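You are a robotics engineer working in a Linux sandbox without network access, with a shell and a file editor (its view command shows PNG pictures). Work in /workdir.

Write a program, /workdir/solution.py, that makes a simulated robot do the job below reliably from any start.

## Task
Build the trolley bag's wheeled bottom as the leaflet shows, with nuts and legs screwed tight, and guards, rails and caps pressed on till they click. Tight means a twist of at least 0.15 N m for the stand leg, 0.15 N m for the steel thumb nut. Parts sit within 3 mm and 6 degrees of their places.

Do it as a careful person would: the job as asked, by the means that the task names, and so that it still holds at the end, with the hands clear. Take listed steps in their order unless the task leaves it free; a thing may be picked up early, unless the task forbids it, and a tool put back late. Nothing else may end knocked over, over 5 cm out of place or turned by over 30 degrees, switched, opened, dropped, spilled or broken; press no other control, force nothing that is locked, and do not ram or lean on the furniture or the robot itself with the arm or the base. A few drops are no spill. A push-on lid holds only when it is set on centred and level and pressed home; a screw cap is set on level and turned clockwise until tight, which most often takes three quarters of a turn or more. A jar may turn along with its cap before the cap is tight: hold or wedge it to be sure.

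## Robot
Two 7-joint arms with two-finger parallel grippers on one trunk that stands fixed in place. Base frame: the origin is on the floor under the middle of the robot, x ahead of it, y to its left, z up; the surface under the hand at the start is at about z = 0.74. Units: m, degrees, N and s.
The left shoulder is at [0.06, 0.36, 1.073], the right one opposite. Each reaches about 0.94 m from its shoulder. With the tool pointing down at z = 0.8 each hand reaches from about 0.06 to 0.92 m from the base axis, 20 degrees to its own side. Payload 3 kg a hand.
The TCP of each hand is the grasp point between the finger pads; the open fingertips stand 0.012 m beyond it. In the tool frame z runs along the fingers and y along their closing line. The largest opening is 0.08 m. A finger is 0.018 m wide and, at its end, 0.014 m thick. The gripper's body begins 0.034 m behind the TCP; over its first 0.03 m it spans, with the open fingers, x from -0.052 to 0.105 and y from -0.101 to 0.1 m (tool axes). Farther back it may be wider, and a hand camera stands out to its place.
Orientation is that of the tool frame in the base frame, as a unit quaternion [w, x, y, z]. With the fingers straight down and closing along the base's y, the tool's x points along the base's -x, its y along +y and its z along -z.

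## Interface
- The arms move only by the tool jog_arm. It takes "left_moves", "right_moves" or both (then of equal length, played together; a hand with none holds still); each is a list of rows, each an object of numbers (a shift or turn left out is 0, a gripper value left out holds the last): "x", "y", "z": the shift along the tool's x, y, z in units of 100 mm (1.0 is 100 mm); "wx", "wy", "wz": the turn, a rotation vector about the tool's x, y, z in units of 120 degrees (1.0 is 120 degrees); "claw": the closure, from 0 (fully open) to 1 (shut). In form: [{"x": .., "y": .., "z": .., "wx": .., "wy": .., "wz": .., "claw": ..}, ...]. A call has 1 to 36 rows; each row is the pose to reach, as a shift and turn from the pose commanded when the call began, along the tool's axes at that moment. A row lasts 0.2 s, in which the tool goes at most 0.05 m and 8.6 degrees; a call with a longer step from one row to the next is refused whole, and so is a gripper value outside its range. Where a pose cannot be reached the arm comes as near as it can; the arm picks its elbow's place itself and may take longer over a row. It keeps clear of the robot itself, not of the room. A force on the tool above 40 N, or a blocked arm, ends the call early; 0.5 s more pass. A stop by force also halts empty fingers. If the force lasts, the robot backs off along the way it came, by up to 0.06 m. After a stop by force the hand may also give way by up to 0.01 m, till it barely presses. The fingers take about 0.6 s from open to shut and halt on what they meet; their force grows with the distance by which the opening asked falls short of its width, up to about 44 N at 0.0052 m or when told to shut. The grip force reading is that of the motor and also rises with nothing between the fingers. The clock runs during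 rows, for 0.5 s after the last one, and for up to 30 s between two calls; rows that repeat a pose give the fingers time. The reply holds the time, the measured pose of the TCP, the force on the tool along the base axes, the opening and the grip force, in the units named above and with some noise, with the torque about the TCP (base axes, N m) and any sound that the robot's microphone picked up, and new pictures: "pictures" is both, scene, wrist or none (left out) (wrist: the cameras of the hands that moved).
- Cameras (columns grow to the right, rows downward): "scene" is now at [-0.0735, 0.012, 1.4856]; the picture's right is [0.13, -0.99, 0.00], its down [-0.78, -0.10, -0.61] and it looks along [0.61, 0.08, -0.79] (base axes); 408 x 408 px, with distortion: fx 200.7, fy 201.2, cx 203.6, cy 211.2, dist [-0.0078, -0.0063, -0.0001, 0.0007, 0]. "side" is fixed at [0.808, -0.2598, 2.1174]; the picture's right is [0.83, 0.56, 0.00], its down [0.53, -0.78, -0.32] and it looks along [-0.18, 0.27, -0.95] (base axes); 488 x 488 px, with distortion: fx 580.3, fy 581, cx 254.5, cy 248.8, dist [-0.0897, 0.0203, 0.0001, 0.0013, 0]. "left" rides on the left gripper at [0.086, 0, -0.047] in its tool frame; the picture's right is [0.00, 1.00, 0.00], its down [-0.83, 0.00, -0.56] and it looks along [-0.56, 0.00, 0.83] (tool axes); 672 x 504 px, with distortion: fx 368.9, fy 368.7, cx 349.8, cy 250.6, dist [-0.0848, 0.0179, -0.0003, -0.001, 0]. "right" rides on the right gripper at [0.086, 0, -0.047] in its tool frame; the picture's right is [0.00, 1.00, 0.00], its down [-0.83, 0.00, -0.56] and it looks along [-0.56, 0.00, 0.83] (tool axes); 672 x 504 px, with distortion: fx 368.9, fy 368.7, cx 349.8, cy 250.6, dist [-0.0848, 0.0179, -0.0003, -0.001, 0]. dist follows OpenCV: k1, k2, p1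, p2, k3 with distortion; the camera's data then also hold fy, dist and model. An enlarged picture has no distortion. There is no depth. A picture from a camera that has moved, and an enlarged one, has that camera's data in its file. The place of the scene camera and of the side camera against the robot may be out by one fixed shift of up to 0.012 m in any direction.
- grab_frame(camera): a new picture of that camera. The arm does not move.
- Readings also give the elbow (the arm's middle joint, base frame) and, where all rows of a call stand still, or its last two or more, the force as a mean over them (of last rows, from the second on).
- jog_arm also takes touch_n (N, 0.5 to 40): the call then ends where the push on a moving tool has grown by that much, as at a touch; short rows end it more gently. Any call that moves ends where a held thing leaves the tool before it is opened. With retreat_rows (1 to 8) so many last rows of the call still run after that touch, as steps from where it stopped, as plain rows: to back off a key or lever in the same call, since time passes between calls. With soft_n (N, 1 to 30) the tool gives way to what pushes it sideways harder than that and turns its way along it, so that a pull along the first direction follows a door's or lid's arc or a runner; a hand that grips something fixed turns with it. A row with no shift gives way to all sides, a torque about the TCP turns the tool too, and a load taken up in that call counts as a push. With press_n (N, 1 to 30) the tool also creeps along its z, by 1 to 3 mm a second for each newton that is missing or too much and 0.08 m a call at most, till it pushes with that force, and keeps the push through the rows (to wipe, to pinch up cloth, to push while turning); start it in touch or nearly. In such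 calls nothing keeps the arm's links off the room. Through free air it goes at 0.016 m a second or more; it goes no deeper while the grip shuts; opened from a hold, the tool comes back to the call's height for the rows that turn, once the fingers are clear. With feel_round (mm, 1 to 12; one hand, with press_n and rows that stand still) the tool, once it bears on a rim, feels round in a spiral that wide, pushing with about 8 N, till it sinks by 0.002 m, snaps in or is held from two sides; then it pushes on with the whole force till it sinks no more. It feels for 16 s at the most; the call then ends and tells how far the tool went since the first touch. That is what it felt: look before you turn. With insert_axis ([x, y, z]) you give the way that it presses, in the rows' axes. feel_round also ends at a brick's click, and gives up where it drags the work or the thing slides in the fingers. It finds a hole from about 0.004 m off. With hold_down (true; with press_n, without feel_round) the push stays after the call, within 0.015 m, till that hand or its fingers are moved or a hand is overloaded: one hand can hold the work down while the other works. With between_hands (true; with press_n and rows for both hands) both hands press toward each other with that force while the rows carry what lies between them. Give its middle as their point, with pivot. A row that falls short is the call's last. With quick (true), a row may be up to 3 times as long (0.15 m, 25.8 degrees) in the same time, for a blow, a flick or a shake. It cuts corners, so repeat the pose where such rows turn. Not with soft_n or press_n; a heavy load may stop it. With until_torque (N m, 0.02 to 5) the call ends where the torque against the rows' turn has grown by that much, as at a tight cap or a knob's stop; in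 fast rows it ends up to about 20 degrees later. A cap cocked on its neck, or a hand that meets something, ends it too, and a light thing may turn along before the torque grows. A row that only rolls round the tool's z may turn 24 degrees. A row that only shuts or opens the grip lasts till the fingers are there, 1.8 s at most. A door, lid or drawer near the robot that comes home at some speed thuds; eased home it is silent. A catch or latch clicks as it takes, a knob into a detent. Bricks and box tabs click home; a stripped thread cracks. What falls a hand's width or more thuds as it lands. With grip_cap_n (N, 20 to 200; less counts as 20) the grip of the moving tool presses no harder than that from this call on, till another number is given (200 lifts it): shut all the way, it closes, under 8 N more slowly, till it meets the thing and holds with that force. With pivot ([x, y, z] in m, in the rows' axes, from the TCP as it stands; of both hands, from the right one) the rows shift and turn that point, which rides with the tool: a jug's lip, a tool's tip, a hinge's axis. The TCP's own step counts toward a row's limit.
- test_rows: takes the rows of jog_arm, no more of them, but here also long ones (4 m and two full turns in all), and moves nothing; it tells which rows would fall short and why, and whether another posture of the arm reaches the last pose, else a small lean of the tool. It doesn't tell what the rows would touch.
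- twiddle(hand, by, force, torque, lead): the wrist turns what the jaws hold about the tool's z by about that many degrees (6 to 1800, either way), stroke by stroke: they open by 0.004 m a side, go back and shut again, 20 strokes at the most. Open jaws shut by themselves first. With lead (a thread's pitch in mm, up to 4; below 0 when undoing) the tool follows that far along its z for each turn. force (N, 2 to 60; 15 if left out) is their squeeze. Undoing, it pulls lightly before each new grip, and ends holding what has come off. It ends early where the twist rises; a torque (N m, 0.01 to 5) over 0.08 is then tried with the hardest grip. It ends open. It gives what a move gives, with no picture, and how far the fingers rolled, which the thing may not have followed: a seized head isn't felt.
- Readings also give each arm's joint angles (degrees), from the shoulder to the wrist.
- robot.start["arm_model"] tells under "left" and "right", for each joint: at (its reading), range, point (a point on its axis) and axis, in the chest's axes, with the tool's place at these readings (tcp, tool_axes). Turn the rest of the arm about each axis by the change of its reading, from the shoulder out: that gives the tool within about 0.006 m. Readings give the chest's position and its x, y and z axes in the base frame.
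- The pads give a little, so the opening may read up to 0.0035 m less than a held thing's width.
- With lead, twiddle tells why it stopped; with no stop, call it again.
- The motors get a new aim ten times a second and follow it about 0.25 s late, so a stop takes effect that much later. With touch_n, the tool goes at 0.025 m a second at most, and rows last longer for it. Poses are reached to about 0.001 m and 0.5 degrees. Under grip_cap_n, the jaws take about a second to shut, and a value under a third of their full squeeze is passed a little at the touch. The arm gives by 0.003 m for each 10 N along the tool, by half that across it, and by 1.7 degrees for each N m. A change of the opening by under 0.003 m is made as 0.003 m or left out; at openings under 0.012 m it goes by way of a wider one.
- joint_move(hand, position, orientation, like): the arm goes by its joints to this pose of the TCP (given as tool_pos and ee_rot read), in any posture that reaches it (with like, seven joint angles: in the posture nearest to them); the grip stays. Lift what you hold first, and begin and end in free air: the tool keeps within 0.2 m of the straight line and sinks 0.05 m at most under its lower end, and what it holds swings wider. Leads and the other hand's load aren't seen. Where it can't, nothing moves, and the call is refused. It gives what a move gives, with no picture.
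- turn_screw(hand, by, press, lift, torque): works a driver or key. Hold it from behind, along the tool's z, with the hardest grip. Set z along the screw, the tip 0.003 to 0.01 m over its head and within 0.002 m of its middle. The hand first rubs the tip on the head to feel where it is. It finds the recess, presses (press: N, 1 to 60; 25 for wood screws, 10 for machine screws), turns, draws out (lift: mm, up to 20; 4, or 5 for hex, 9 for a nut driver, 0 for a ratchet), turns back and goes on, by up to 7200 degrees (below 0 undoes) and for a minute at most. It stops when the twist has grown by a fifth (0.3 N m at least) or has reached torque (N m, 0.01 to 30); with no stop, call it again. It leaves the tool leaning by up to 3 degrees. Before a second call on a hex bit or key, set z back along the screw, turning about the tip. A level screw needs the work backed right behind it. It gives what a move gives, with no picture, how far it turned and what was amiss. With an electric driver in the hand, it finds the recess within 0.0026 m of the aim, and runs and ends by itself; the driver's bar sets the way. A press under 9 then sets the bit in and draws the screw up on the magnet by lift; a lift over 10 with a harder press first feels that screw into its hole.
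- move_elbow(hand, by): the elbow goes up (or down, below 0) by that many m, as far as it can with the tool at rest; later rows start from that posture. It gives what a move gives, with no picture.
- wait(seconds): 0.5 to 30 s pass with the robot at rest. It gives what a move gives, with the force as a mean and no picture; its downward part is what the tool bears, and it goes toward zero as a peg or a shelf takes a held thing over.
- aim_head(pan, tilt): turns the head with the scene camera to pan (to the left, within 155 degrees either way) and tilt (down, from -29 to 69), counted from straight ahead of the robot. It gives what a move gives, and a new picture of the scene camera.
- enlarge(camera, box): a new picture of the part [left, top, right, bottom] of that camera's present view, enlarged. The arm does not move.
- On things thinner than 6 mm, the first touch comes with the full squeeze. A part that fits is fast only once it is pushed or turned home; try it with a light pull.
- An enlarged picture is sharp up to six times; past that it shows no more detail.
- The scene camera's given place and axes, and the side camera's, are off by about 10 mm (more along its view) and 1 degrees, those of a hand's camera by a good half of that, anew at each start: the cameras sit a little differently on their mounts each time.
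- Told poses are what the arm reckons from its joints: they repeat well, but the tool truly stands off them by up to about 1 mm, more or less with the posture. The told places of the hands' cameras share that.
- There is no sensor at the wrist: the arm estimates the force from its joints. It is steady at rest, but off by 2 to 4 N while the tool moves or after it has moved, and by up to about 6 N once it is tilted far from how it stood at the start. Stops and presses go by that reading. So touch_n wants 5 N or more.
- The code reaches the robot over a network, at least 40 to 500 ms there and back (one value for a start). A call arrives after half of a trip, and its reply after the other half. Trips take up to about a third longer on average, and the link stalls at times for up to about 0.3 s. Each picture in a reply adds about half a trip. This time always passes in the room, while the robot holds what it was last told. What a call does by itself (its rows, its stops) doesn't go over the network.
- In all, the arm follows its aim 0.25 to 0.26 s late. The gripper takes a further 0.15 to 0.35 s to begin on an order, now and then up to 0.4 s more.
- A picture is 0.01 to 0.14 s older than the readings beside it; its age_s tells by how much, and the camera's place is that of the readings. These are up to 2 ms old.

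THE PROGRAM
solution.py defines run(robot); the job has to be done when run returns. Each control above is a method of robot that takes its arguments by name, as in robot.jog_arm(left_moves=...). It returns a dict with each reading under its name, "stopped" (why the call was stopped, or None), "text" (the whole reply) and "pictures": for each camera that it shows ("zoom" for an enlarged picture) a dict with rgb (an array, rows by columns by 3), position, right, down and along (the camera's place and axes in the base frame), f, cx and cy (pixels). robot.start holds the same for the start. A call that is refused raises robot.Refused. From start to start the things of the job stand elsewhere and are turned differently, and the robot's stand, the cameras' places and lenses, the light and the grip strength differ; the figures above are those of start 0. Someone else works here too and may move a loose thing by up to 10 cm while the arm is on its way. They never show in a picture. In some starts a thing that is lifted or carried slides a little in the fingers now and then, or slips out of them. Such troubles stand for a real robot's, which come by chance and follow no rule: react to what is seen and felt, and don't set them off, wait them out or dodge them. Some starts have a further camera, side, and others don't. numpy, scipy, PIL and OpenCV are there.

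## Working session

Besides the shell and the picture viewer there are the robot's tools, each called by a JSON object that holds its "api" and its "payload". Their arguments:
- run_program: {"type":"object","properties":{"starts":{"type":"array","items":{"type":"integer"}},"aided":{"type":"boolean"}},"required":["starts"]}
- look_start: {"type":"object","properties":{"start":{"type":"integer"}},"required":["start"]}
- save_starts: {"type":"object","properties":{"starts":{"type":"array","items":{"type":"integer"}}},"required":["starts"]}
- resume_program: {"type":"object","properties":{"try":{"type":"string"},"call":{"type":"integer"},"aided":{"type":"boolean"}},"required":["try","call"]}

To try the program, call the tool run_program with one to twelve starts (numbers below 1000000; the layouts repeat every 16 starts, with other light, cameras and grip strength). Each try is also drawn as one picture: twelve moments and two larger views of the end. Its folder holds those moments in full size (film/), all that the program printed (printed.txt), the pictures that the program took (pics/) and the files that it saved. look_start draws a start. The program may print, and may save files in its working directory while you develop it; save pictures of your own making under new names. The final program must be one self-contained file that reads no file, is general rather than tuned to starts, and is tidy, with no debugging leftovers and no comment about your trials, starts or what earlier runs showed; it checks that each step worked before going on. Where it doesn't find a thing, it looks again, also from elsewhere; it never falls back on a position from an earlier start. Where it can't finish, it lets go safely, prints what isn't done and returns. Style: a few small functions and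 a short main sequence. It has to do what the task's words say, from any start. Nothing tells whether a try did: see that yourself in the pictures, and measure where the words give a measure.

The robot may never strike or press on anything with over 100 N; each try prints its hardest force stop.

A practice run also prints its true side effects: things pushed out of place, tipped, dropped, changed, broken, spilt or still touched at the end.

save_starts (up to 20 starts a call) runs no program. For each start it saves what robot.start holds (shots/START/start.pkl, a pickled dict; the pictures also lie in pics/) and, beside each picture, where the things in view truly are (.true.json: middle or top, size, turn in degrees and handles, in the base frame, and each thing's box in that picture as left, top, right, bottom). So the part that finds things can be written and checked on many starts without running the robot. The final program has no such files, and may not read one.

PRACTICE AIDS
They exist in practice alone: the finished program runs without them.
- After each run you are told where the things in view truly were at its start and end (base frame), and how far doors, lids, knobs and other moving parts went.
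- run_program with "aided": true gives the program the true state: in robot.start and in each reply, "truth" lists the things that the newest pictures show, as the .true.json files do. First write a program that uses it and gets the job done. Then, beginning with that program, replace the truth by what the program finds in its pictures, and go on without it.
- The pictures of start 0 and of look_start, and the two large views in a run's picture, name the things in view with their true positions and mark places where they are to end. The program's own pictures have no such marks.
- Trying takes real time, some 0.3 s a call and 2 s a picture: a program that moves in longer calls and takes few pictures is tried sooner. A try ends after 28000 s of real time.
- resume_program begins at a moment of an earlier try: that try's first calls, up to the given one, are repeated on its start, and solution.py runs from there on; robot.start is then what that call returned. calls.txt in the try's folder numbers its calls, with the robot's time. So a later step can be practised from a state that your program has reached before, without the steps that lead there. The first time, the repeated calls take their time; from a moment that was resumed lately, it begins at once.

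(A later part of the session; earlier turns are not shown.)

View /workdir/v/a.png

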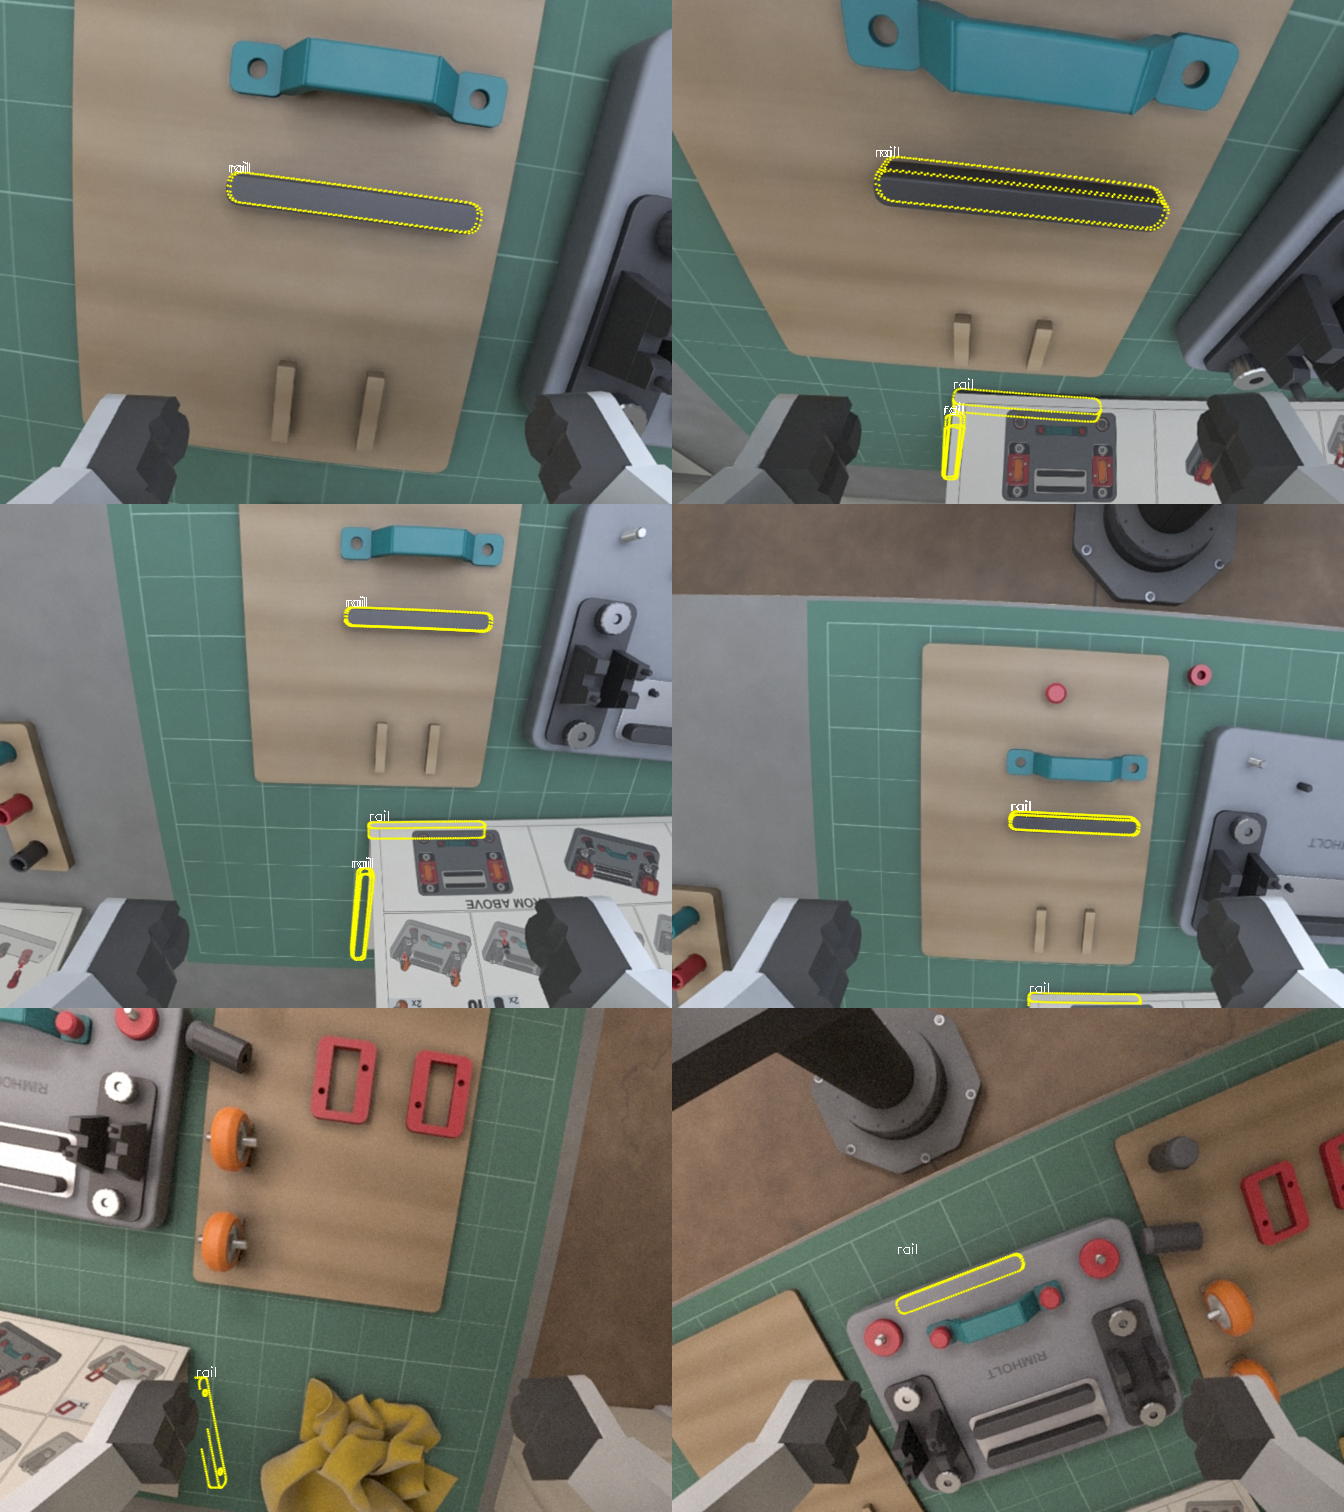

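```bash
cd /workdir && wc -l src/*.py && cat src/a_geometry.py src/b_parts.py
```

```text
  153 src/a_geometry.py
  125 src/b_parts.py
  445 src/c_vision.py
  130 src/d_motion.py
  122 src/e_plan.py
  415 src/f_job.py
   50 src/z_dev.py
 1440 total
"""Builds the wheeled bottom of a trolley bag with two arms.

Every part is a small model of convex solids. The hand cameras find a part by its colour and
outline and measure it by its edges; a planner picks the arm and grasp, and sets the part down
on the way where it has to be turned over or passed on. Lengths are in m unless marked as mm.
"""
from copy import copy
from dataclasses import dataclass, replace
from functools import lru_cache
from itertools import product

import cv2
import numpy as np
from numpy.linalg import inv, norm
from scipy.optimize import least_squares
from scipy.spatial import ConvexHull
from scipy.spatial.transform import Rotation

MM = 0.001
TABLE = 0.74


# ---------------------------------------------------------------- geometry

def shift(x=0.0, y=0.0, z=0.0):
    T = np.eye(4)
    T[:3, 3] = x, y, z
    return T


def twist(v):
    """The pose given by a shift v[:3] and a rotation vector v[3:]."""
    T = shift(*v[:3])
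    T[:3, :3] = cv2.Rodrigues(np.array(v[3:], float))[0]
    return T


def untwist(T):
    return np.r_[T[:3, 3], Rotation.from_matrix(T[:3, :3]).as_rotvec()]


def turn(axis, degrees):
    return twist(np.eye(6)[3 + "xyz".index(axis)] * np.radians(degrees))


def about(point, T):
    """The motion T, made about a point instead of the origin."""
    return shift(*point) @ T @ shift(*-np.asarray(point))


def apply(T, points):
    return np.asarray(points) @ T[:3, :3].T + T[:3, 3]


def angle(a, b):
    return np.degrees(np.arctan2(norm(np.cross(a, b)), np.dot(a, b)))


def ring(r, z, x=0, y=0, n=32):
    a = np.arange(n) * 2 * np.pi / n
    return np.c_[x + r * np.cos(a), y + r * np.sin(a), np.full(n, z)]


def lathe(*profile, x=0, y=0, n=32):
    return np.vstack([ring(r, z, x, y, n) for r, z in profile])


def slab(length, width, r, z0, z1, x=0):
    """A plate with rounded corners."""
    a = np.radians(np.add.outer(np.arange(4) * 90, np.linspace(0, 90, 6))).ravel()
    u = x + np.repeat([1, -1, -1, 1], 6) * (length / 2 - r) + r * np.cos(a)
    v = np.repeat([1, 1, -1, -1], 6) * (width / 2 - r) + r * np.sin(a)
    return np.vstack([np.c_[u, v, np.full(24, z)] for z in (z0, z1)])


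def prism(profile, y0, y1):
    return np.array([(x, y, z) for x, z in profile for y in (y0, y1)], float)


def box(x0, x1, y0, y1, z0, z1):
    return prism(product((x0, x1), (z0, z1)), y0, y1)


def lattice(x0, x1, y0, y1, z0, z1, step):
    """Points on the faces of a box."""
    axes = [np.linspace(a, b, int(np.ceil((b - a) / step)) + 1) for a, b in ((x0, x1), (y0, y1), (z0, z1))]
    points = np.array(list(product(*axes)))
    return points[((points == (x0, y0, z0)) | (points == (x1, y1, z1))).any(1)]


def pin(x, y, r, z0, z1):
    return lathe((r, z0), (r, z1 - 2), (r - 1, z1), x=x, y=y, n=16)


def paired(*solids):
    """The solids together with their copies half a turn about z."""
    return [s * (k, k, 1) for s in solids for k in (1, -1)]


class Shape:
    """Convex solids and circles (x, y, z, radius, facing), all in mm, with points along their edges.

    Shiny solids take up room, but their outline is not relied on.
    """

    def __init__(self, solids, circles=(), shiny=(), step=2.5):
        hulls = [ConvexHull(np.asarray(s, float) * MM) for s in [*solids, *shiny]]
        self.solids = [h.points[h.vertices] for h in hulls]
        self.planes = [np.unique(h.equations.round(7), axis=0) for h in hulls]
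        self.corners = np.vstack(self.solids)
        self.middle = (self.corners.min(0) + self.corners.max(0)) / 2
        rows = np.array([row for h in hulls[:len(solids)] for row in self.edge_points(h, step * MM)])
        rows = rows[~self.seams(rows[:, :3], rows[:, 6:9], rows[:, 9:])]
        rims = [np.r_[(p * r + (x, y, z)) * MM, np.cross((0, 0, 1), p) * r * MM * np.pi / 8, 0, 0, up, 0, 0, up]
                for x, y, z, r, up in circles for p in ring(1, 0, n=16)]
        self.points, self.spans, self.left, self.right = np.split(np.vstack([rows, *rims]), 4, axis=1)
        self.sharp = (np.sum(self.left * self.right, 1) < 0.8) | (np.arange(len(self.points)) >= len(rows))

    @staticmethod
    def edge_points(hull, step):
        """Rows of a point, the piece of edge it stands for, and the normals of the two faces there."""
        for face, neighbours in enumerate(hull.neighbors):
            for k, other in enumerate(neighbours):
                left, right = hull.equations[[face, other], :3]
                if face < other and left @ right < 0.9999:
                    a, b = hull.points[np.delete(hull.simplices[face], k)]
                    n = max(1, round(norm(b - a) / step))
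                    yield from (np.r_[a + (b - a) * (i + 0.5) / n, (b - a) / n, left, right] for i in range(n))

    def holds(self, points):
        return np.any([(points @ p[:, :3].T + p[:, 3]).max(1) < 0 for p in self.planes], axis=0)

    def seams(self, points, left, right):
        """Which edge points lie where two solids join without a crease."""
        across = 0.3 * MM * (left - right)
        return (self.holds(points + across) | self.holds(points - across)) & ~self.holds(
            points + 0.3 * MM * (left + right))

    def hides(self, points, eye, grow=-0.1 * MM):
        hidden = np.zeros(len(points), bool)
        for p in self.planes:
            near, far = points @ p[:, :3].T + p[:, 3] - grow, p[:, :3] @ eye + p[:, 3] - grow
            t = near / (near - far + 1e-12)
            hidden |= np.where(near > far, t, 0).max(1).clip(0) < np.where(near < far, t, 1).min(1).clip(None, 1)
        return hidden

    def visible(self, eye):
        """The indices of the outline and crease points that show from the eye."""
        sight = eye - self.points
        left, right = np.sum(sight * self.left, 1) > 0, np.sum(sight * self.right, 1) > 0
        i = np.flatnonzero((left != right) | (left & self.sharp))
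        return i[~self.hides(self.points[i], eye)]


# ---------------------------------------------------------------- the kit (mm)

SIGNS = list(product((1, -1), repeat=2))
LEG_STUDS = [(-76, 108), (-76, -108)]
CRADLE_STUDS = [(x, y) for y in (108, -108) for x in (87, -13)]
HANDLE_PINS = [(-58, 54), (-58, -54)]
RAIL_PINS = [(x, y) for x in (80, 44) for y in (45, -45)]
BASE_HEIGHT, BOARD_HEIGHT = 27.7 * MM, 8 * MM

STUDS = [(x, y, 17.9) for x, y in LEG_STUDS] + [(x, y, 13.9) for x, y in CRADLE_STUDS]
BASE = Shape([np.vstack([slab(214.5 - 2 * d, 289.5 - 2 * d, 17.8 - d, -24.5, -z, x=1.8)
                         for d, z in ((0, 3.9), (0.52, 1.95), (1.95, 0.52), (3.9, 0))])]
             + [pin(x, y, 3.9, 0, 13) for x, y in HANDLE_PINS] + [pin(x, y, 2.9, 0, 11.5) for x, y in RAIL_PINS],
             [(x, y, z, 3, 1) for x, y, z in STUDS], [pin(x, y, 4, 0, z - 0.1) for x, y, z in STUDS], step=4)

HORN = [(4.6, 29.1), (19.8, 29.1), (17.5, 40.4), (7.1, 40.4), (4.6, 36.4)]
CRADLE = Shape([slab(128, 52, 10, 0, 5)] + paired(
    prism([(-26, 4), (26, 4), (19.8, 29.1), (-19.8, 29.1)], 12.5, 22.5), prism(HORN, 12.5, 22.5),
    prism(HORN, -22.5, -12.5), pin(-12.5, 18, 2.7, 40.4, 48.5)), [(x, 0, 5, 4.7, 1) for x in (50, -50)])
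NUT = Shape([lathe((12.5, 0), (12.5, 11), (11.7, 12))], [(0, 0, 12, 4.2, 1), (0, 0, 0, 4.2, -1)])
PLATE = Shape([slab(134, 58, 8, 0, 4)], [(45 * a, 18 * b, 4, 3.7, 1) for a, b in SIGNS])
RAIL = Shape([slab(123.3, 14.65, 5.5, 0, 12.3)], [(x, 0, 0, 3, -1) for x in (45, -45)])
HANDLE = Shape([box(-28, 28, -9.7, 9.7, 19.6, 27.2)] + paired(
    slab(26, 24, 5, 0, 4.3, x=54), prism([(28, 27.2), (25, 19.6), (42.4, 4.3), (35.4, 0.5)], -9.7, 9.7)),
    [(x, 0, 4.3, 4.7, 1) for x in (54, -54)])
CAP = Shape([lathe((9.4, 0), (9.4, 9.9), (7.1, 12.5))], [(0, 0, 0, 4, -1)])
COLLAR = Shape([lathe((18, 0), (18, 7.3), (16.5, 8.8))], [(0, 0, 8.8, 4.6, 1), (0, 0, 0, 4.6, -1)])
LEG = Shape([lathe((13.8, 0), (13.8, 44.2)), lathe((12.5, 44.2), (12.5, 49.5), (11.7, 51.5), (9.7, 52.3))],
            [(0, 0, 0, 4.3, -1)])
WHEEL = Shape([lathe(*[(r, k * z) for k in (1, -1) for r, z in ((27, 4.7), (25.9, 6.8), (23.2, 10.4))]),
               lathe((3.3, -22), (3.3, 22), n=16)], [(0, 0, 10.4 * k, 18, k) for k in (1, -1)])
GUARD = Shape(paired(slab(72, 52, 8, 0, 8.5).clip((-36, 12.5, 0)), box(28.3, 36, -12.5, 12.5, 0, 8.5)),
              [(-12.5 * k, 18 * k, z, 3, up) for k in (1, -1) for z, up in ((8.5, 1), (0, -1))])


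@dataclass(eq=False)
class Kind:
    """A kind of part and how it is handled."""
    name: str
    shape: Shape
    colour: str
    rests: tuple  # the rolls about its x axis in which it can lie; it is mounted in the first
    holds: tuple  # ways to grip it: (height of the contact, closing direction, width, fingertips' overlap past it)
    lead: float  # how far above its seat it meets what guides it
    round: bool = False
    finish: str = ""
    thumbs: tuple = ()  # places on its top where a fingertip presses it home
    drop: float = 0  # how far above its seat it may be let go


KINDS = {k.name: k for k in (
    Kind("cradle", CRADLE, "grey", (0, 90, 180), ((25, 0, 45, 9),), 14),
    Kind("nut", NUT, "grey", (0, 90), ((6, 0, 24.6, 3),), 9, True, "screw"),
    Kind("kick plate", PLATE, "grey", (0,), ((2, 0, 58, 5),), 11.5, drop=4),
    Kind("rail", RAIL, "grey", (0, 90, 180), ((6.5, 0, 14.7, 5),), 7.5, False, "click", ((45, 0, 12.3), (-45, 0, 12.3))),
    Kind("handle", HANDLE, "teal", (0, 90), ((23.5, 0, 19.4, 9),), 13),
    Kind("cap", CAP, "red", (0, 90, 180), ((6, 0, 18.8, 4.5),), 8.7, True, "click", ((0, 0, 12.5),)),
    Kind("collar", COLLAR, "red", (0, 90, 180), ((4.4, 0, 36, 3.4),), 18, True),
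    Kind("leg", LEG, "grey", (0, 90, 180), ((36, 0, 27.6, 9),), 9, True, "screw"),
    Kind("wheel", WHEEL, "orange", (90, 30), ((21, 0, 20.8, 6),), 19, True, drop=2),
    Kind("guard", GUARD, "red", (0, 180), ((4.3, 0, 52, 3.3), (4.3, 90, 72, 3.3)), 19, False, "click",
         ((-12.5, 22, 8.5), (12.5, -22, 8.5))))}
SHELL = Kind("base", BASE, "grey", (0,), (), 0)


@dataclass(eq=False)
class Part:
    kind: Kind
    pose: np.ndarray
    trust: float = 1.0

    @property
    def shape(self):
        return self.kind.shape

    @property
    def middle(self):
        return apply(self.pose, self.shape.middle)


def tilt(kind, T):
    """How far a part is from standing as it does when mounted."""
    return angle((T @ turn("x", -kind.rests[0]))[:3, 2], (0, 0, 1))


def leaflet():
    """The parts in the order of the leaflet, each with its pose in the base's axes."""
    def at(name, spots, z, yaw=0):
        kind = KINDS[name]
        return [Part(kind, shift(x * MM, y * MM, z * MM) @ turn("z", yaw) @ turn("x", kind.rests[0])) for x, y in spots]

    cradles = [(37, 108), (37, -108)]
    return (at("cradle", cradles, 0) + at("nut", CRADLE_STUDS, 5) + at("kick plate", [(62, 0)], 0, 90)
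            + at("rail", [(80, 0), (44, 0)], 4, 90) + at("handle", [(-58, 0)], 0, 90) + at("cap", HANDLE_PINS, 4.3)
            + at("collar", LEG_STUDS, 0) + at("leg", LEG_STUDS, 8.8) + at("wheel", cradles, 32.4)
            + at("guard", cradles, 40.4))


# ---------------------------------------------------------------- the hand (mm, tool axes)

def fingers(opening, spare=0):
    """The shape of the two fingers at an opening given in m."""
    y, w = opening / MM / 2, 9.5 + spare
    tip = box(-w, w, y - spare, y + 14 + spare, -9, 12 + spare)
    shank = np.vstack([box(-w, w, y + 8, y + 14 + spare, -9, 8), box(-w - 2, w + 2, y + 10, y + 27 + spare, -36, -29)])
    return Shape(paired(tip, shank), step=99)


@lru_cache(maxsize=None)
def hand_points(width):
    """Points all over the hand, with its fingers opened to pass a thing of this width in mm."""
    y = min(width / 2 + 3.5, 40)
    finger = [lattice(-9, 9, y, y + 14, -9, 12, 2), lattice(-10, 10, y + 8, y + 19, -19, -9, 4),
              lattice(-11, 11, y + 10, y + 26, -34, -19, 4)]
    body = [lattice(-23, 23, -103, 103, -110, -33.5, 7), lattice(-54, -22, -19, 19, -84, -41, 7),
            lattice(78, 108, -24, 24, -85, -49, 7), lattice(-48, 48, -48, 48, -200, -110, 12),
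            lattice(-65, 65, -65, 65, -280, -160, 16)]
    return np.vstack(paired(*finger) + body) * MM


PADS = Shape([box(-9.35, 8.15, 40.3 * k, 49.85 * k, -4.7, 10.65) for k in (1, -1)], step=1)
DOWN = turn("y", 180)
CAMERA = shift(0.086, 0, -0.047) @ turn("y", -34.22) @ turn("z", 90)
```

```bash
cd /workdir && cat src/c_vision.py
```

```text
# ---------------------------------------------------------------- seeing

# Colours as (log red/green, log blue/green), counted from the colour of the mat.
COLOURS = {"mat": (0, 0), "board": (0.52, -0.07), "grey": (0.35, 0.17), "red": (1.2, 0.23), "orange": (0.95, -0.42),
           "teal": (-0.25, 0.2), "yellow": (0.5, -0.8)}
WIDE = (14, 12, 9, 6, 4, 3, 2, 2)
LEVEL = TABLE + 12 * MM
LEAFLET_SLOPE = 1.75
CELL = 1.5 * MM
ORIGIN = np.array([0.1, -0.78])
GRID = np.stack(np.meshgrid(np.arange(720), np.arange(1040), indexing="ij"), -1) * CELL + ORIGIN


def cells(points):
    """The grid cells under the points, as an index for any map of the table."""
    ij = np.rint((np.asarray(points)[..., :2] - ORIGIN) / CELL).astype(int).clip(0, np.array(GRID.shape[:2]) - 1)
    return ij[..., 0], ij[..., 1]


def disc(radius):
    return cv2.getStructuringElement(cv2.MORPH_ELLIPSE, (2 * round(radius / CELL) + 1,) * 2)


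def grown(mask, by):
    """A mask with its border moved out, or in for a length below 0."""
    return (cv2.dilate if by > 0 else cv2.erode)(mask.astype(np.uint8), disc(abs(by))) > 0


def blur(image, sigma):
    return cv2.GaussianBlur(image.astype(np.float32), (0, 0), sigma)


def camera_pose(picture):
    T = shift(*picture["position"])
    T[:3, :3] = Rotation.from_matrix(np.c_[picture["right"], picture["down"], picture["along"]]).as_matrix()
    return T


class View:
    """A picture with its camera's pose, and the things (shape, pose) known to stand in front of others."""

    def __init__(self, picture, screens=()):
        self.pose = self.told = camera_pose(picture)
        self.focal = np.array([picture["f"], picture["fy"]])
        self.centre, self.distortion = np.array([picture["cx"], picture["cy"]]), picture["dist"]
        self.screens = list(screens)
        self.rgb = picture["rgb"]
        self.image = blur(np.sqrt(self.rgb + 10.0), 0.8)
        self.grain = 2 * np.median(norm(self.image[:, 2:] - self.image[:, :-2], axis=2)) + 0.1

    @property
    def eye(self):
        return self.pose[:3, 3]

    def behind(self, things):
        """The same view with more things in front."""
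        view = copy(self)
        view.screens = self.screens + things
        return view

    def unscreened(self):
        view = copy(self)
        view.screens = []
        return view

    def pixels(self, points):
        """Where points given in the camera's axes appear."""
        x, y = (points[:, :2] / points[:, 2:].clip(MM)).clip(-1.3, 1.3).T
        k1, k2, p1, p2, _ = self.distortion
        r = x * x + y * y
        g = 1 + k1 * r + k2 * r * r
        bent = np.c_[x * g + 2 * p1 * x * y + p2 * (r + 2 * x * x), y * g + 2 * p2 * x * y + p1 * (r + 2 * y * y)]
        return bent * self.focal + self.centre

    def project(self, points):
        return self.pixels(apply(inv(self.pose), points))

    def inside(self, uv):
        return ((uv > 2) & (uv < np.array(self.rgb.shape[1::-1]) - 3)).all(-1)

    def outline(self, shape, T):
        """The edge points of a thing that show: in its own axes, as pixels, their normals and lengths."""
        i = shape.visible(apply(inv(T), self.eye))
        for other, S in self.screens:
            i = i[~other.hides(apply(inv(S) @ T, shape.points[i]), apply(inv(S), self.eye), 1.2 * MM)]
        uv = self.project(apply(T, shape.points[i]))
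        along = 10 * (self.project(apply(T, shape.points[i] + shape.spans[i] / 10)) - uv)
        length = norm(along, axis=1) + 1e-9
        keep = self.inside(uv)
        return shape.points[i][keep], uv[keep], (along[:, ::-1] * (-1, 1) / length[:, None])[keep], length[keep]

    def edges(self, uv, normal, reach):
        """How far along each normal the nearest strong edge lies, and its clearness from 0 to 1."""
        if not len(uv):
            return np.zeros(0), np.zeros(0)
        k = np.arange(-reach - 1, reach + 1.01, 0.5)
        at = (uv[:, None] + k[:, None] * normal[:, None]).astype(np.float32)
        line = cv2.remap(self.image, at, None, cv2.INTER_CUBIC, borderMode=cv2.BORDER_REPLICATE)
        g = norm(line[:, 2:] - line[:, :-2], axis=2)
        peak = (g[:, 1:-1] >= g[:, 2:]) & (g[:, 1:-1] > g[:, :-2])
        j = np.argmax(peak * np.sqrt(g[:, 1:-1]) * np.exp(-(k[2:-2] / reach) ** 2), 1) + 1
        a, b, c = (g[np.arange(len(uv)), j + d] for d in (-1, 0, 1))
        offset = k[j + 1] + (0.25 * (a - c) / np.minimum(a - 2 * b + c, -1e-6)).clip(-0.5, 0.5)
        return offset, peak.any(1) * b * b / (b * b + self.grain ** 2)

    def agreement(self, shape, T):
        """The share of a thing's outline that the picture bears out, and that outline's length in pixels."""
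        _, uv, normal, length = self.outline(shape, T)
        offset, clear = self.edges(uv, normal, 2)
        return length @ (clear * np.exp(-offset ** 2 / 1.5)) / (length.sum() + 10), length.sum()

    def slide(self, shape, T, reach, across=(0, 0, 1)):
        """The pose shifted in a plane, by up to reach pixels, to where its outline fits best."""
        _, uv, normal, length = self.outline(shape, T)
        gx, gy = (cv2.Sobel(self.image, -1, *d, scale=1 / 8) for d in ((1, 0), (0, 1)))
        maps = []
        for a in np.arange(8) * np.pi / 8:
            g = np.sum((gx * np.cos(a) + gy * np.sin(a)) ** 2, 2)
            maps.append(np.pad(blur(g / (g + 4 * self.grain ** 2), 1), reach))
        votes = np.zeros((2 * reach + 1,) * 2)
        for (u, v), n, w in zip(np.rint(uv).astype(int), normal, length):
            votes += w * maps[round(np.arctan2(n[1], n[0]) * 8 / np.pi) % 8][v:v + len(votes), u:u + len(votes)]
        step = np.array(np.unravel_index(votes.argmax(), votes.shape))[::-1] - reach if len(uv) else np.zeros(2)
        sight = apply(T, shape.middle) - self.eye
        moved = sight + self.pose[:3, :2] @ (step / self.focal) * (sight @ self.pose[:3, 2])
        return shift(*moved * (sight @ across) / (moved @ across) - sight) @ T

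    def colour_map(self, white, z):
        """The colour's index (-1 where unseen) and the brightness of each cell of the plane at height z."""
        logs = np.log(blur(self.rgb, 0.9) + 6)
        chroma = logs[..., [0, 2]] - logs[..., 1:2] - white
        index = np.argmin([norm(chroma - c, axis=2) for c in COLOURS.values()], 0).astype(np.float32)
        for shape, T in self.screens:
            for solid in shape.solids:
                polygon = cv2.convexHull(self.project(apply(T, solid)).astype(np.int32))
                cv2.fillConvexPoly(index, polygon, -1)
                cv2.polylines(index, [polygon], True, -1, 7)
        at = self.project(np.c_[GRID.reshape(-1, 2), np.full(GRID.size // 2, z)]).reshape(GRID.shape).astype(np.float32)
        return (cv2.remap(index, at, None, cv2.INTER_NEAREST, borderValue=-1),
                cv2.remap(logs.mean(2), at, None, cv2.INTER_LINEAR))


def mat_colour(view):
    """The chroma of the green mat in this camera, which serves as its white balance."""
    logs = np.log(blur(view.rgb, 1.5) + 6).reshape(-1, 3)
    chroma = logs[:, [0, 2]] - logs[:, 1:2]
    centre = np.array([-0.38, -0.12])
    for radius in (0.25, 0.15, 0.1):
        near = norm(chroma - centre, axis=1) < radius
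        centre = np.median(chroma[near], 0) if near.any() else centre
    return centre


def adjust(sights, spread, reaches):
    """Fits numbers x, each within about its spread, till shapes lie on the pictures' edges.

    sights(x) lists triples of a view, a shape and that shape's pose in the camera's axes.
    """
    spread = np.asarray(spread, float)
    x = np.zeros(len(spread))
    for reach in reaches:
        found = []
        for view, shape, T in sights(x):
            points, uv, normal, length = view.outline(shape, view.pose @ T)
            offset, clear = view.edges(uv, normal, reach)
            found.append((points, uv + offset[:, None] * normal, normal, clear * np.minimum(length, 5) / 5))

        def misses(x):
            return np.concatenate([np.sum((view.pixels(apply(T, points)) - edge) * normal, 1)
                                   for (view, _, T), (points, edge, normal, _) in zip(sights(x), found)])

        miss = misses(x)
        slope = np.stack([(misses(x + 1e-3 * d) - miss) * 1e3 for d in np.diag(spread)], 1)
        step = np.zeros(len(x))
        for scale in (reach, reach / 2, reach / 4):
            weight = np.concatenate([f[3] for f in found]) / (1 + ((miss + slope @ step) / scale) ** 2) / scale ** 2
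            step = -np.linalg.solve(slope.T * weight @ slope + np.eye(len(x)), slope.T * weight @ miss + x / spread)
        x = x + step * spread
    return x


def fit(shape, T, views, spread, reaches=(5, 4, 3, 2, 2), axes=None):
    """The pose near T that matches the views best; spread: mm along, then degrees about, the axes."""
    axes = shift(*apply(T, shape.middle)) if axes is None else axes

    def moved(x):
        return axes @ twist(x) @ inv(axes) @ T

    spread = np.r_[np.array(spread[:3]) * MM, np.radians(spread[3:])] + 1e-6
    return moved(adjust(lambda x: [(v, shape, inv(v.pose) @ moved(x)) for v in views], spread, reaches))


def levelled(T):
    """The nearest pose whose z axis is upright."""
    return shift(*T[:3, 3]) @ turn("z", np.degrees(np.arctan2(T[1, 0] - T[0, 1], T[0, 0] + T[1, 1])))


def hand_eye(views, base):
    """The error of a hand camera's mount, and the base's pose, from views of the base and the open fingers."""
    marks = np.array([(*p, 0) for p in LEG_STUDS + CRADLE_STUDS]) * MM
    x, seen, base = np.zeros(12), [], levelled(base)
    spread = np.array([0.006] * 3 + [0.01] * 3 + [0.02] * 3 + [1e-5, 1e-5, 0.05])

    def misses(x):
        rows = [(apply(v.told @ twist(x[:6]) @ T, marks) - apply(base @ twist(x[6:]), marks)) / norm(T[:3, 3]) / 0.002
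                for v, T in seen]
        return np.r_[np.ravel(rows), x / spread]

    for view in views:
        view.pose = view.told @ twist(x[:6])
        T = fit(BASE, view.slide(BASE, base @ twist(x[6:]), 30), [view], (10, 10, 10, 0.7, 0.7, 2), WIDE)
        seen.append((view, inv(view.pose) @ T))
        x = least_squares(misses, x, x_scale=spread, loss="soft_l1").x

    def sights(d):
        error = twist(x[:6] + d[:6])
        return ([(v, BASE, inv(v.told @ error) @ base @ twist(x[6:] + d[6:])) for v in views]
                + [(v.unscreened(), PADS, inv(CAMERA @ error)) for v in views])

    x = x + adjust(sights, spread, (6, 4, 3, 2, 2))
    return twist(x[:6]), base @ twist(x[6:])


def merit(part, views):
    """How much outline, in pixels, speaks for a part's pose; long parts are seldom found rolled over."""
    likely = 1 if part.kind.round or tilt(part.kind, part.pose) < 40 else 0.8
    return sum((likely * share - 0.3) * length for share, length in (v.agreement(part.shape, part.pose) for v in views))


def resting(shape, roll, yaw, x, y, z):
    """The pose of a shape, rolled about its length and turned, that rests on height z with its middle at x, y."""
    T = turn("z", yaw) @ turn("x", roll)
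    return shift(*(x, y) - apply(T, shape.middle)[:2], z - apply(T, shape.corners)[:, 2].min()) @ T


def shadow(shape, T, eye, z, border):
    """A shape's silhouette on the plane at height z, as a small mask and the grid cell of its corner."""
    solids = [apply(T, s) - eye for s in shape.solids]
    spots = [(eye[:2] + s[:, :2] * (z - eye[2]) / s[:, 2:] - ORIGIN) / CELL for s in solids]
    corner = np.vstack(spots).min(0).astype(int) - border
    mask = np.zeros(np.vstack(spots).max(0).astype(int) - corner + border + 2, np.uint8)
    for s in spots:
        cv2.fillConvexPoly(mask, cv2.convexHull(np.rint((s - corner)[:, ::-1] * 8).astype(np.int32)), 1, 8, 3)
    return mask, corner


def guesses(kind, blob, eye, z, ground):
    """Resting poses of a kind, as (score, pose), whose silhouette covers some of a blob and little else.

    The blob is a map with 1 inside, 0 outside and 0.5 where that cannot be told.
    """
    cell = np.argwhere(blob == 1)
    spot = cell.mean(0) * CELL + ORIGIN
    border = max(3, round(0.1 * np.ptp(kind.shape.corners[:, 1]) / CELL))
    found = []
    for roll in kind.rests:
        tries = []
        for yaw in [0] if kind.round and roll % 180 == 0 else range(0, 180, 10):
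            T = resting(kind.shape, roll, yaw, *spot, ground[cells(spot)])
            mask, corner = shadow(kind.shape, T, eye, z, border + 1)
            if mask.sum() > 2.5 * len(cell):
                continue
            rim = cv2.dilate(mask, disc(border * CELL)) - mask
            low = (cell.min(0) - np.array(mask.shape) // 2).clip(0)
            high = np.maximum(cell.max(0) + np.array(mask.shape) // 2, low + mask.shape)
            window = np.pad(blob, ((0, 300), (0, 300)))[low[0]:high[0], low[1]:high[1]].astype(np.float32)
            score = cv2.matchTemplate(window, np.float32(mask / mask.sum() - rim / rim.sum()), cv2.TM_CCORR)
            step = (low + np.unravel_index(score.argmax(), score.shape) - corner) * CELL
            at = spot + step * (eye[2] - apply(T, kind.shape.middle)[2]) / (eye[2] - z)
            tries += [(score.max(), resting(kind.shape, roll, yaw + flip, *at, ground[cells(at)]))
                      for flip in ((0, 180) if roll % 180 else (0,))]
        found += sorted(tries, key=lambda t: -t[0])[:4 if roll % 180 else 2]
    return found


def blobs(mask, least):
    n, labels, stats, _ = cv2.connectedComponentsWithStats(
        cv2.morphologyEx(mask.astype(np.uint8), cv2.MORPH_OPEN, np.ones((2, 2)), anchor=(0, 0)))
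    return [labels == k for k in range(1, n) if stats[k, 4] * CELL ** 2 > least]


def hull(mask):
    points = cv2.findNonZero(mask.astype(np.uint8))
    return mask if points is None else cv2.fillConvexPoly(mask.astype(np.uint8), cv2.convexHull(points), 1) > 0


def stamp(shape, T, eye, z):
    """A shape's silhouette on the plane at height z, as a map of the whole table."""
    mask, corner = shadow(shape, T, eye, z, 0)
    move = np.float32([[1, 0, corner[1]], [0, 1, corner[0]]])
    return cv2.warpAffine(mask, move, GRID.shape[1::-1], flags=cv2.INTER_NEAREST)


def find_base(view, white):
    """The pose of the base in a view from high up, or None."""
    z = TABLE + BASE_HEIGHT
    grey = view.colour_map(white, z)[0] == list(COLOURS).index("grey")
    grey = grown(grown(grey, -15 * MM), 15 * MM)
    floor = np.full(grey.shape, z + BASE.corners[:, 2].min())
    poses = [T @ turn("z", flip) for blob in blobs(grey, 0.03) for score, T in guesses(SHELL, blob, view.eye, z, floor)
             if score > 0.6 for flip in (0, 180)]
    poses = [fit(BASE, T, [view], (20, 20, 10, 0.5, 0.5, 8), WIDE) for T in poses]
    best = max(poses, key=lambda T: merit(Part(SHELL, T), [view]), default=None)
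    return best if poses and view.agreement(BASE, best)[0] > 0.35 else None


def tidied(kind, T):
    """The same pose, with a round part turned about its axis so that its x axis lies level."""
    if kind.round and abs(T[2, 2]) < 0.9999:
        return T @ turn("z", np.degrees(np.arctan2(-T[2, 0], T[2, 1])))
    return T


def identify(blob, kinds, view, ground):
    """The part that explains a blob best, or None."""
    tries = [(score, kind, T) for kind in kinds for score, T in guesses(kind, blob, view.eye, LEVEL, ground)]
    least = max([0.45] + [t[0] - 0.2 for t in tries])
    ranked = []
    for score, kind, T in (t for t in tries if t[0] > least):
        leans = [twist((0, 0, 0, *p)) for p in ring(0.4, 0, n=5)] if kind.round and T[2, 2] > 0.9 else []
        for lean in [np.eye(4)] + leans:
            S = fit(kind.shape, about(apply(T, kind.shape.middle), lean) @ T, [view], (4, 4, 2, 8, 8, 8))
            part = Part(kind, S, view.agreement(kind.shape, S)[0])
            ranked.append((merit(part, [view]) * score, part))
    return max(ranked, key=lambda r: r[0])[1] if ranked else None


def detect(view, mask, unseen, unsure, kinds, ground):
    """The parts of these kinds that show whole in a view, given a mask of their colour on the table."""
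    parts, todo = [], blobs(mask, 130 * MM ** 2)
    while todo:
        blob = todo.pop()
        part = identify(np.where(blob, 1, 0.5 * (unseen | unsure)), kinds, view, ground)
        if part and part.trust > 0.35:
            spot = grown(stamp(part.shape, part.pose, view.eye, LEVEL), 2 * CELL)
            parts += [part] if unseen[spot].mean() < 0.08 else []
            todo += blobs(blob & ~spot, 200 * MM ** 2) if spot[blob].mean() > 0.1 else []
    return parts


def raise_relief(heights, shape, T):
    """Enters the upper side of a shape into a map of heights."""
    for solid, planes in zip(shape.solids, shape.planes):
        i, j = cells(apply(T, solid))
        window = np.s_[i.min():i.max() + 1, j.min():j.max() + 1]
        p = planes @ inv(T)
        z = -(GRID[window] @ p[:, :2].T + p[:, 3] - 0.3 * MM) / np.where(abs(p[:, 2]) < 1e-6, 1e-6, p[:, 2])
        top, bottom = z[..., p[:, 2] > -1e-6].min(2), z[..., p[:, 2] <= -1e-6].max(2)
        heights[window] = np.maximum(heights[window], np.where(top > bottom, top - 0.3 * MM, 0))


class Bench:
    """What is known of the table: the base, the boards, the loose parts and those that are mounted."""

    def __init__(self, base):
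        self.base = base
        self.loose, self.mounted = [], []
        self.mat, self.board = np.zeros((2, *GRID.shape[:2]), bool)

    def things(self, without=None):
        """The base and the parts as (shape, pose); mounted parts keep their own poses in the base's axes."""
        placed = [(p, self.base @ p.pose) for p in self.mounted] + [(p, p.pose) for p in self.loose]
        return [(p.shape, T) for p, T in [(SHELL, self.base), *placed] if p is not without]

    def follow_base(self, view):
        """Measures the base's pose again, since it lies loose; False where the view does not bear it out."""
        view = view.behind(self.things()[1:1 + len(self.mounted)])
        base = fit(BASE, self.base, [view], (2, 2, 0.5, 0.1, 0.1, 1), WIDE)
        log("base", (untwist(inv(self.base) @ base) * (1e3, 1e3, 1e3, 57, 57, 57)).round(1), np.round(view.agreement(BASE, base), 2))  #DEV
        record("base", SHELL, self.base, [view])  #DEV
        share, length = view.agreement(BASE, base)
        if share > 0.4:
            self.base = shift(z=TABLE + BASE_HEIGHT - base[2, 3]) @ levelled(base)
        return share > 0.4 or length < 60

    def footprint(self, shape, T):
        return stamp(shape, T, T[:3, 3] + (0, 0, 99), TABLE)

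    def boards(self):
        return [hull(blob) for blob in blobs(grown(grown(self.board & self.on_mat(), -3 * MM), 3 * MM), 0.02)]

    def on_mat(self):
        return hull(grown(self.mat, -4 * MM))

    def clutter(self):
        """Where something other than the kit, such as the leaflet, stands on the mat."""
        free = np.any([self.mat, *self.boards(), grown(self.footprint(BASE, self.base), 15 * MM)], 0)
        other = grown(grown(~free & self.on_mat(), 6 * MM), -6 * MM)
        return grown(grown(other, -45 * MM), 62 * MM) & grown(grown(other, -10 * MM), 14 * MM)

    def ground(self):
        """The height of what a loose part would lie on, cell by cell."""
        return np.where(self.footprint(BASE, self.base), self.base[2, 3], TABLE + BOARD_HEIGHT * np.any(self.boards(), 0))

    def heights(self, without=None):
        """The height of everything on the table, cell by cell."""
        clutter = self.clutter()
        depth = cv2.dilate(np.cumsum(clutter, 0, np.float32), np.ones((1, 41))) * CELL
        heights = self.ground() + clutter * (LEAFLET_SLOPE * (depth - 8 * MM)).clip(0.02, 0.3)
        for shape, T in self.things(without):
            raise_relief(heights, shape, T)
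        return heights

    def colours(self, view, white):
        """The view's colour map; the mat and the boards that it shows are remembered."""
        index, light = view.behind([(p.shape, self.base @ p.pose) for p in self.mounted]).colour_map(white, LEVEL)
        seen = {name: index == k for k, name in enumerate(COLOURS)}
        self.mat |= blur(seen["mat"], 2) > 0.6
        self.board |= blur(seen["board"], 2) > 0.6
        return seen, index < 0, light

    def near(self, part):
        """The things that may hide some of a loose part."""
        return [(s, T) for s, T in self.things(without=part) if s is BASE or norm(T[:3, 3] - part.middle) < 0.13]

    def notice(self, view, white):
        """Brings the list of loose parts up to date with a view, where that is steep enough."""
        seen, unseen, light = self.colours(view, white)
        unseen |= norm(GRID - view.eye[:2], axis=2) > 1.15 * (view.eye[2] - LEVEL)
        base = stamp(BASE, self.base, view.eye, LEVEL)
        rim = grown(base, 3 * MM) & ~grown(base, -12 * MM)
        level = (light * 40).astype(np.uint8)
        stands_out = cv2.absdiff(level, cv2.medianBlur(level, 61)) > 8
        seen["grey"] &= self.on_mat() & ~rim & (stands_out | (base == 0))
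        free = grown(self.on_mat(), 30 * MM) & ~self.clutter() & ~unseen
        rivals, kept, taken = [], [], np.zeros(free.shape, bool)
        for part in self.loose:
            spot = stamp(part.shape, part.pose, view.eye, LEVEL) > 0
            if unseen[spot].mean() > 0.08:
                kept.append(part)
                taken |= spot
            else:
                clear = view.behind(self.near(part))
                pose = fit(part.shape, part.pose, [clear], (3, 3, 1, 3, 3, 3))
                rivals.append(Part(part.kind, pose, clear.agreement(part.shape, pose)[0]))
        for colour in sorted({k.colour for k in KINDS.values()}):
            alike = [k for k in KINDS.values() if k.colour == colour]
            rivals += detect(view, seen[colour] & free & ~taken, unseen, rim & (colour == "grey"), alike, self.ground())
        for part in sorted(rivals, key=lambda p: -merit(p, [view])):
            spot = stamp(part.shape, part.pose, view.eye, LEVEL) > 0
            if part.trust > 0.35 and taken[spot].mean() < 0.4:
                kept.append(part)
                taken |= spot
        self.loose = kept
```

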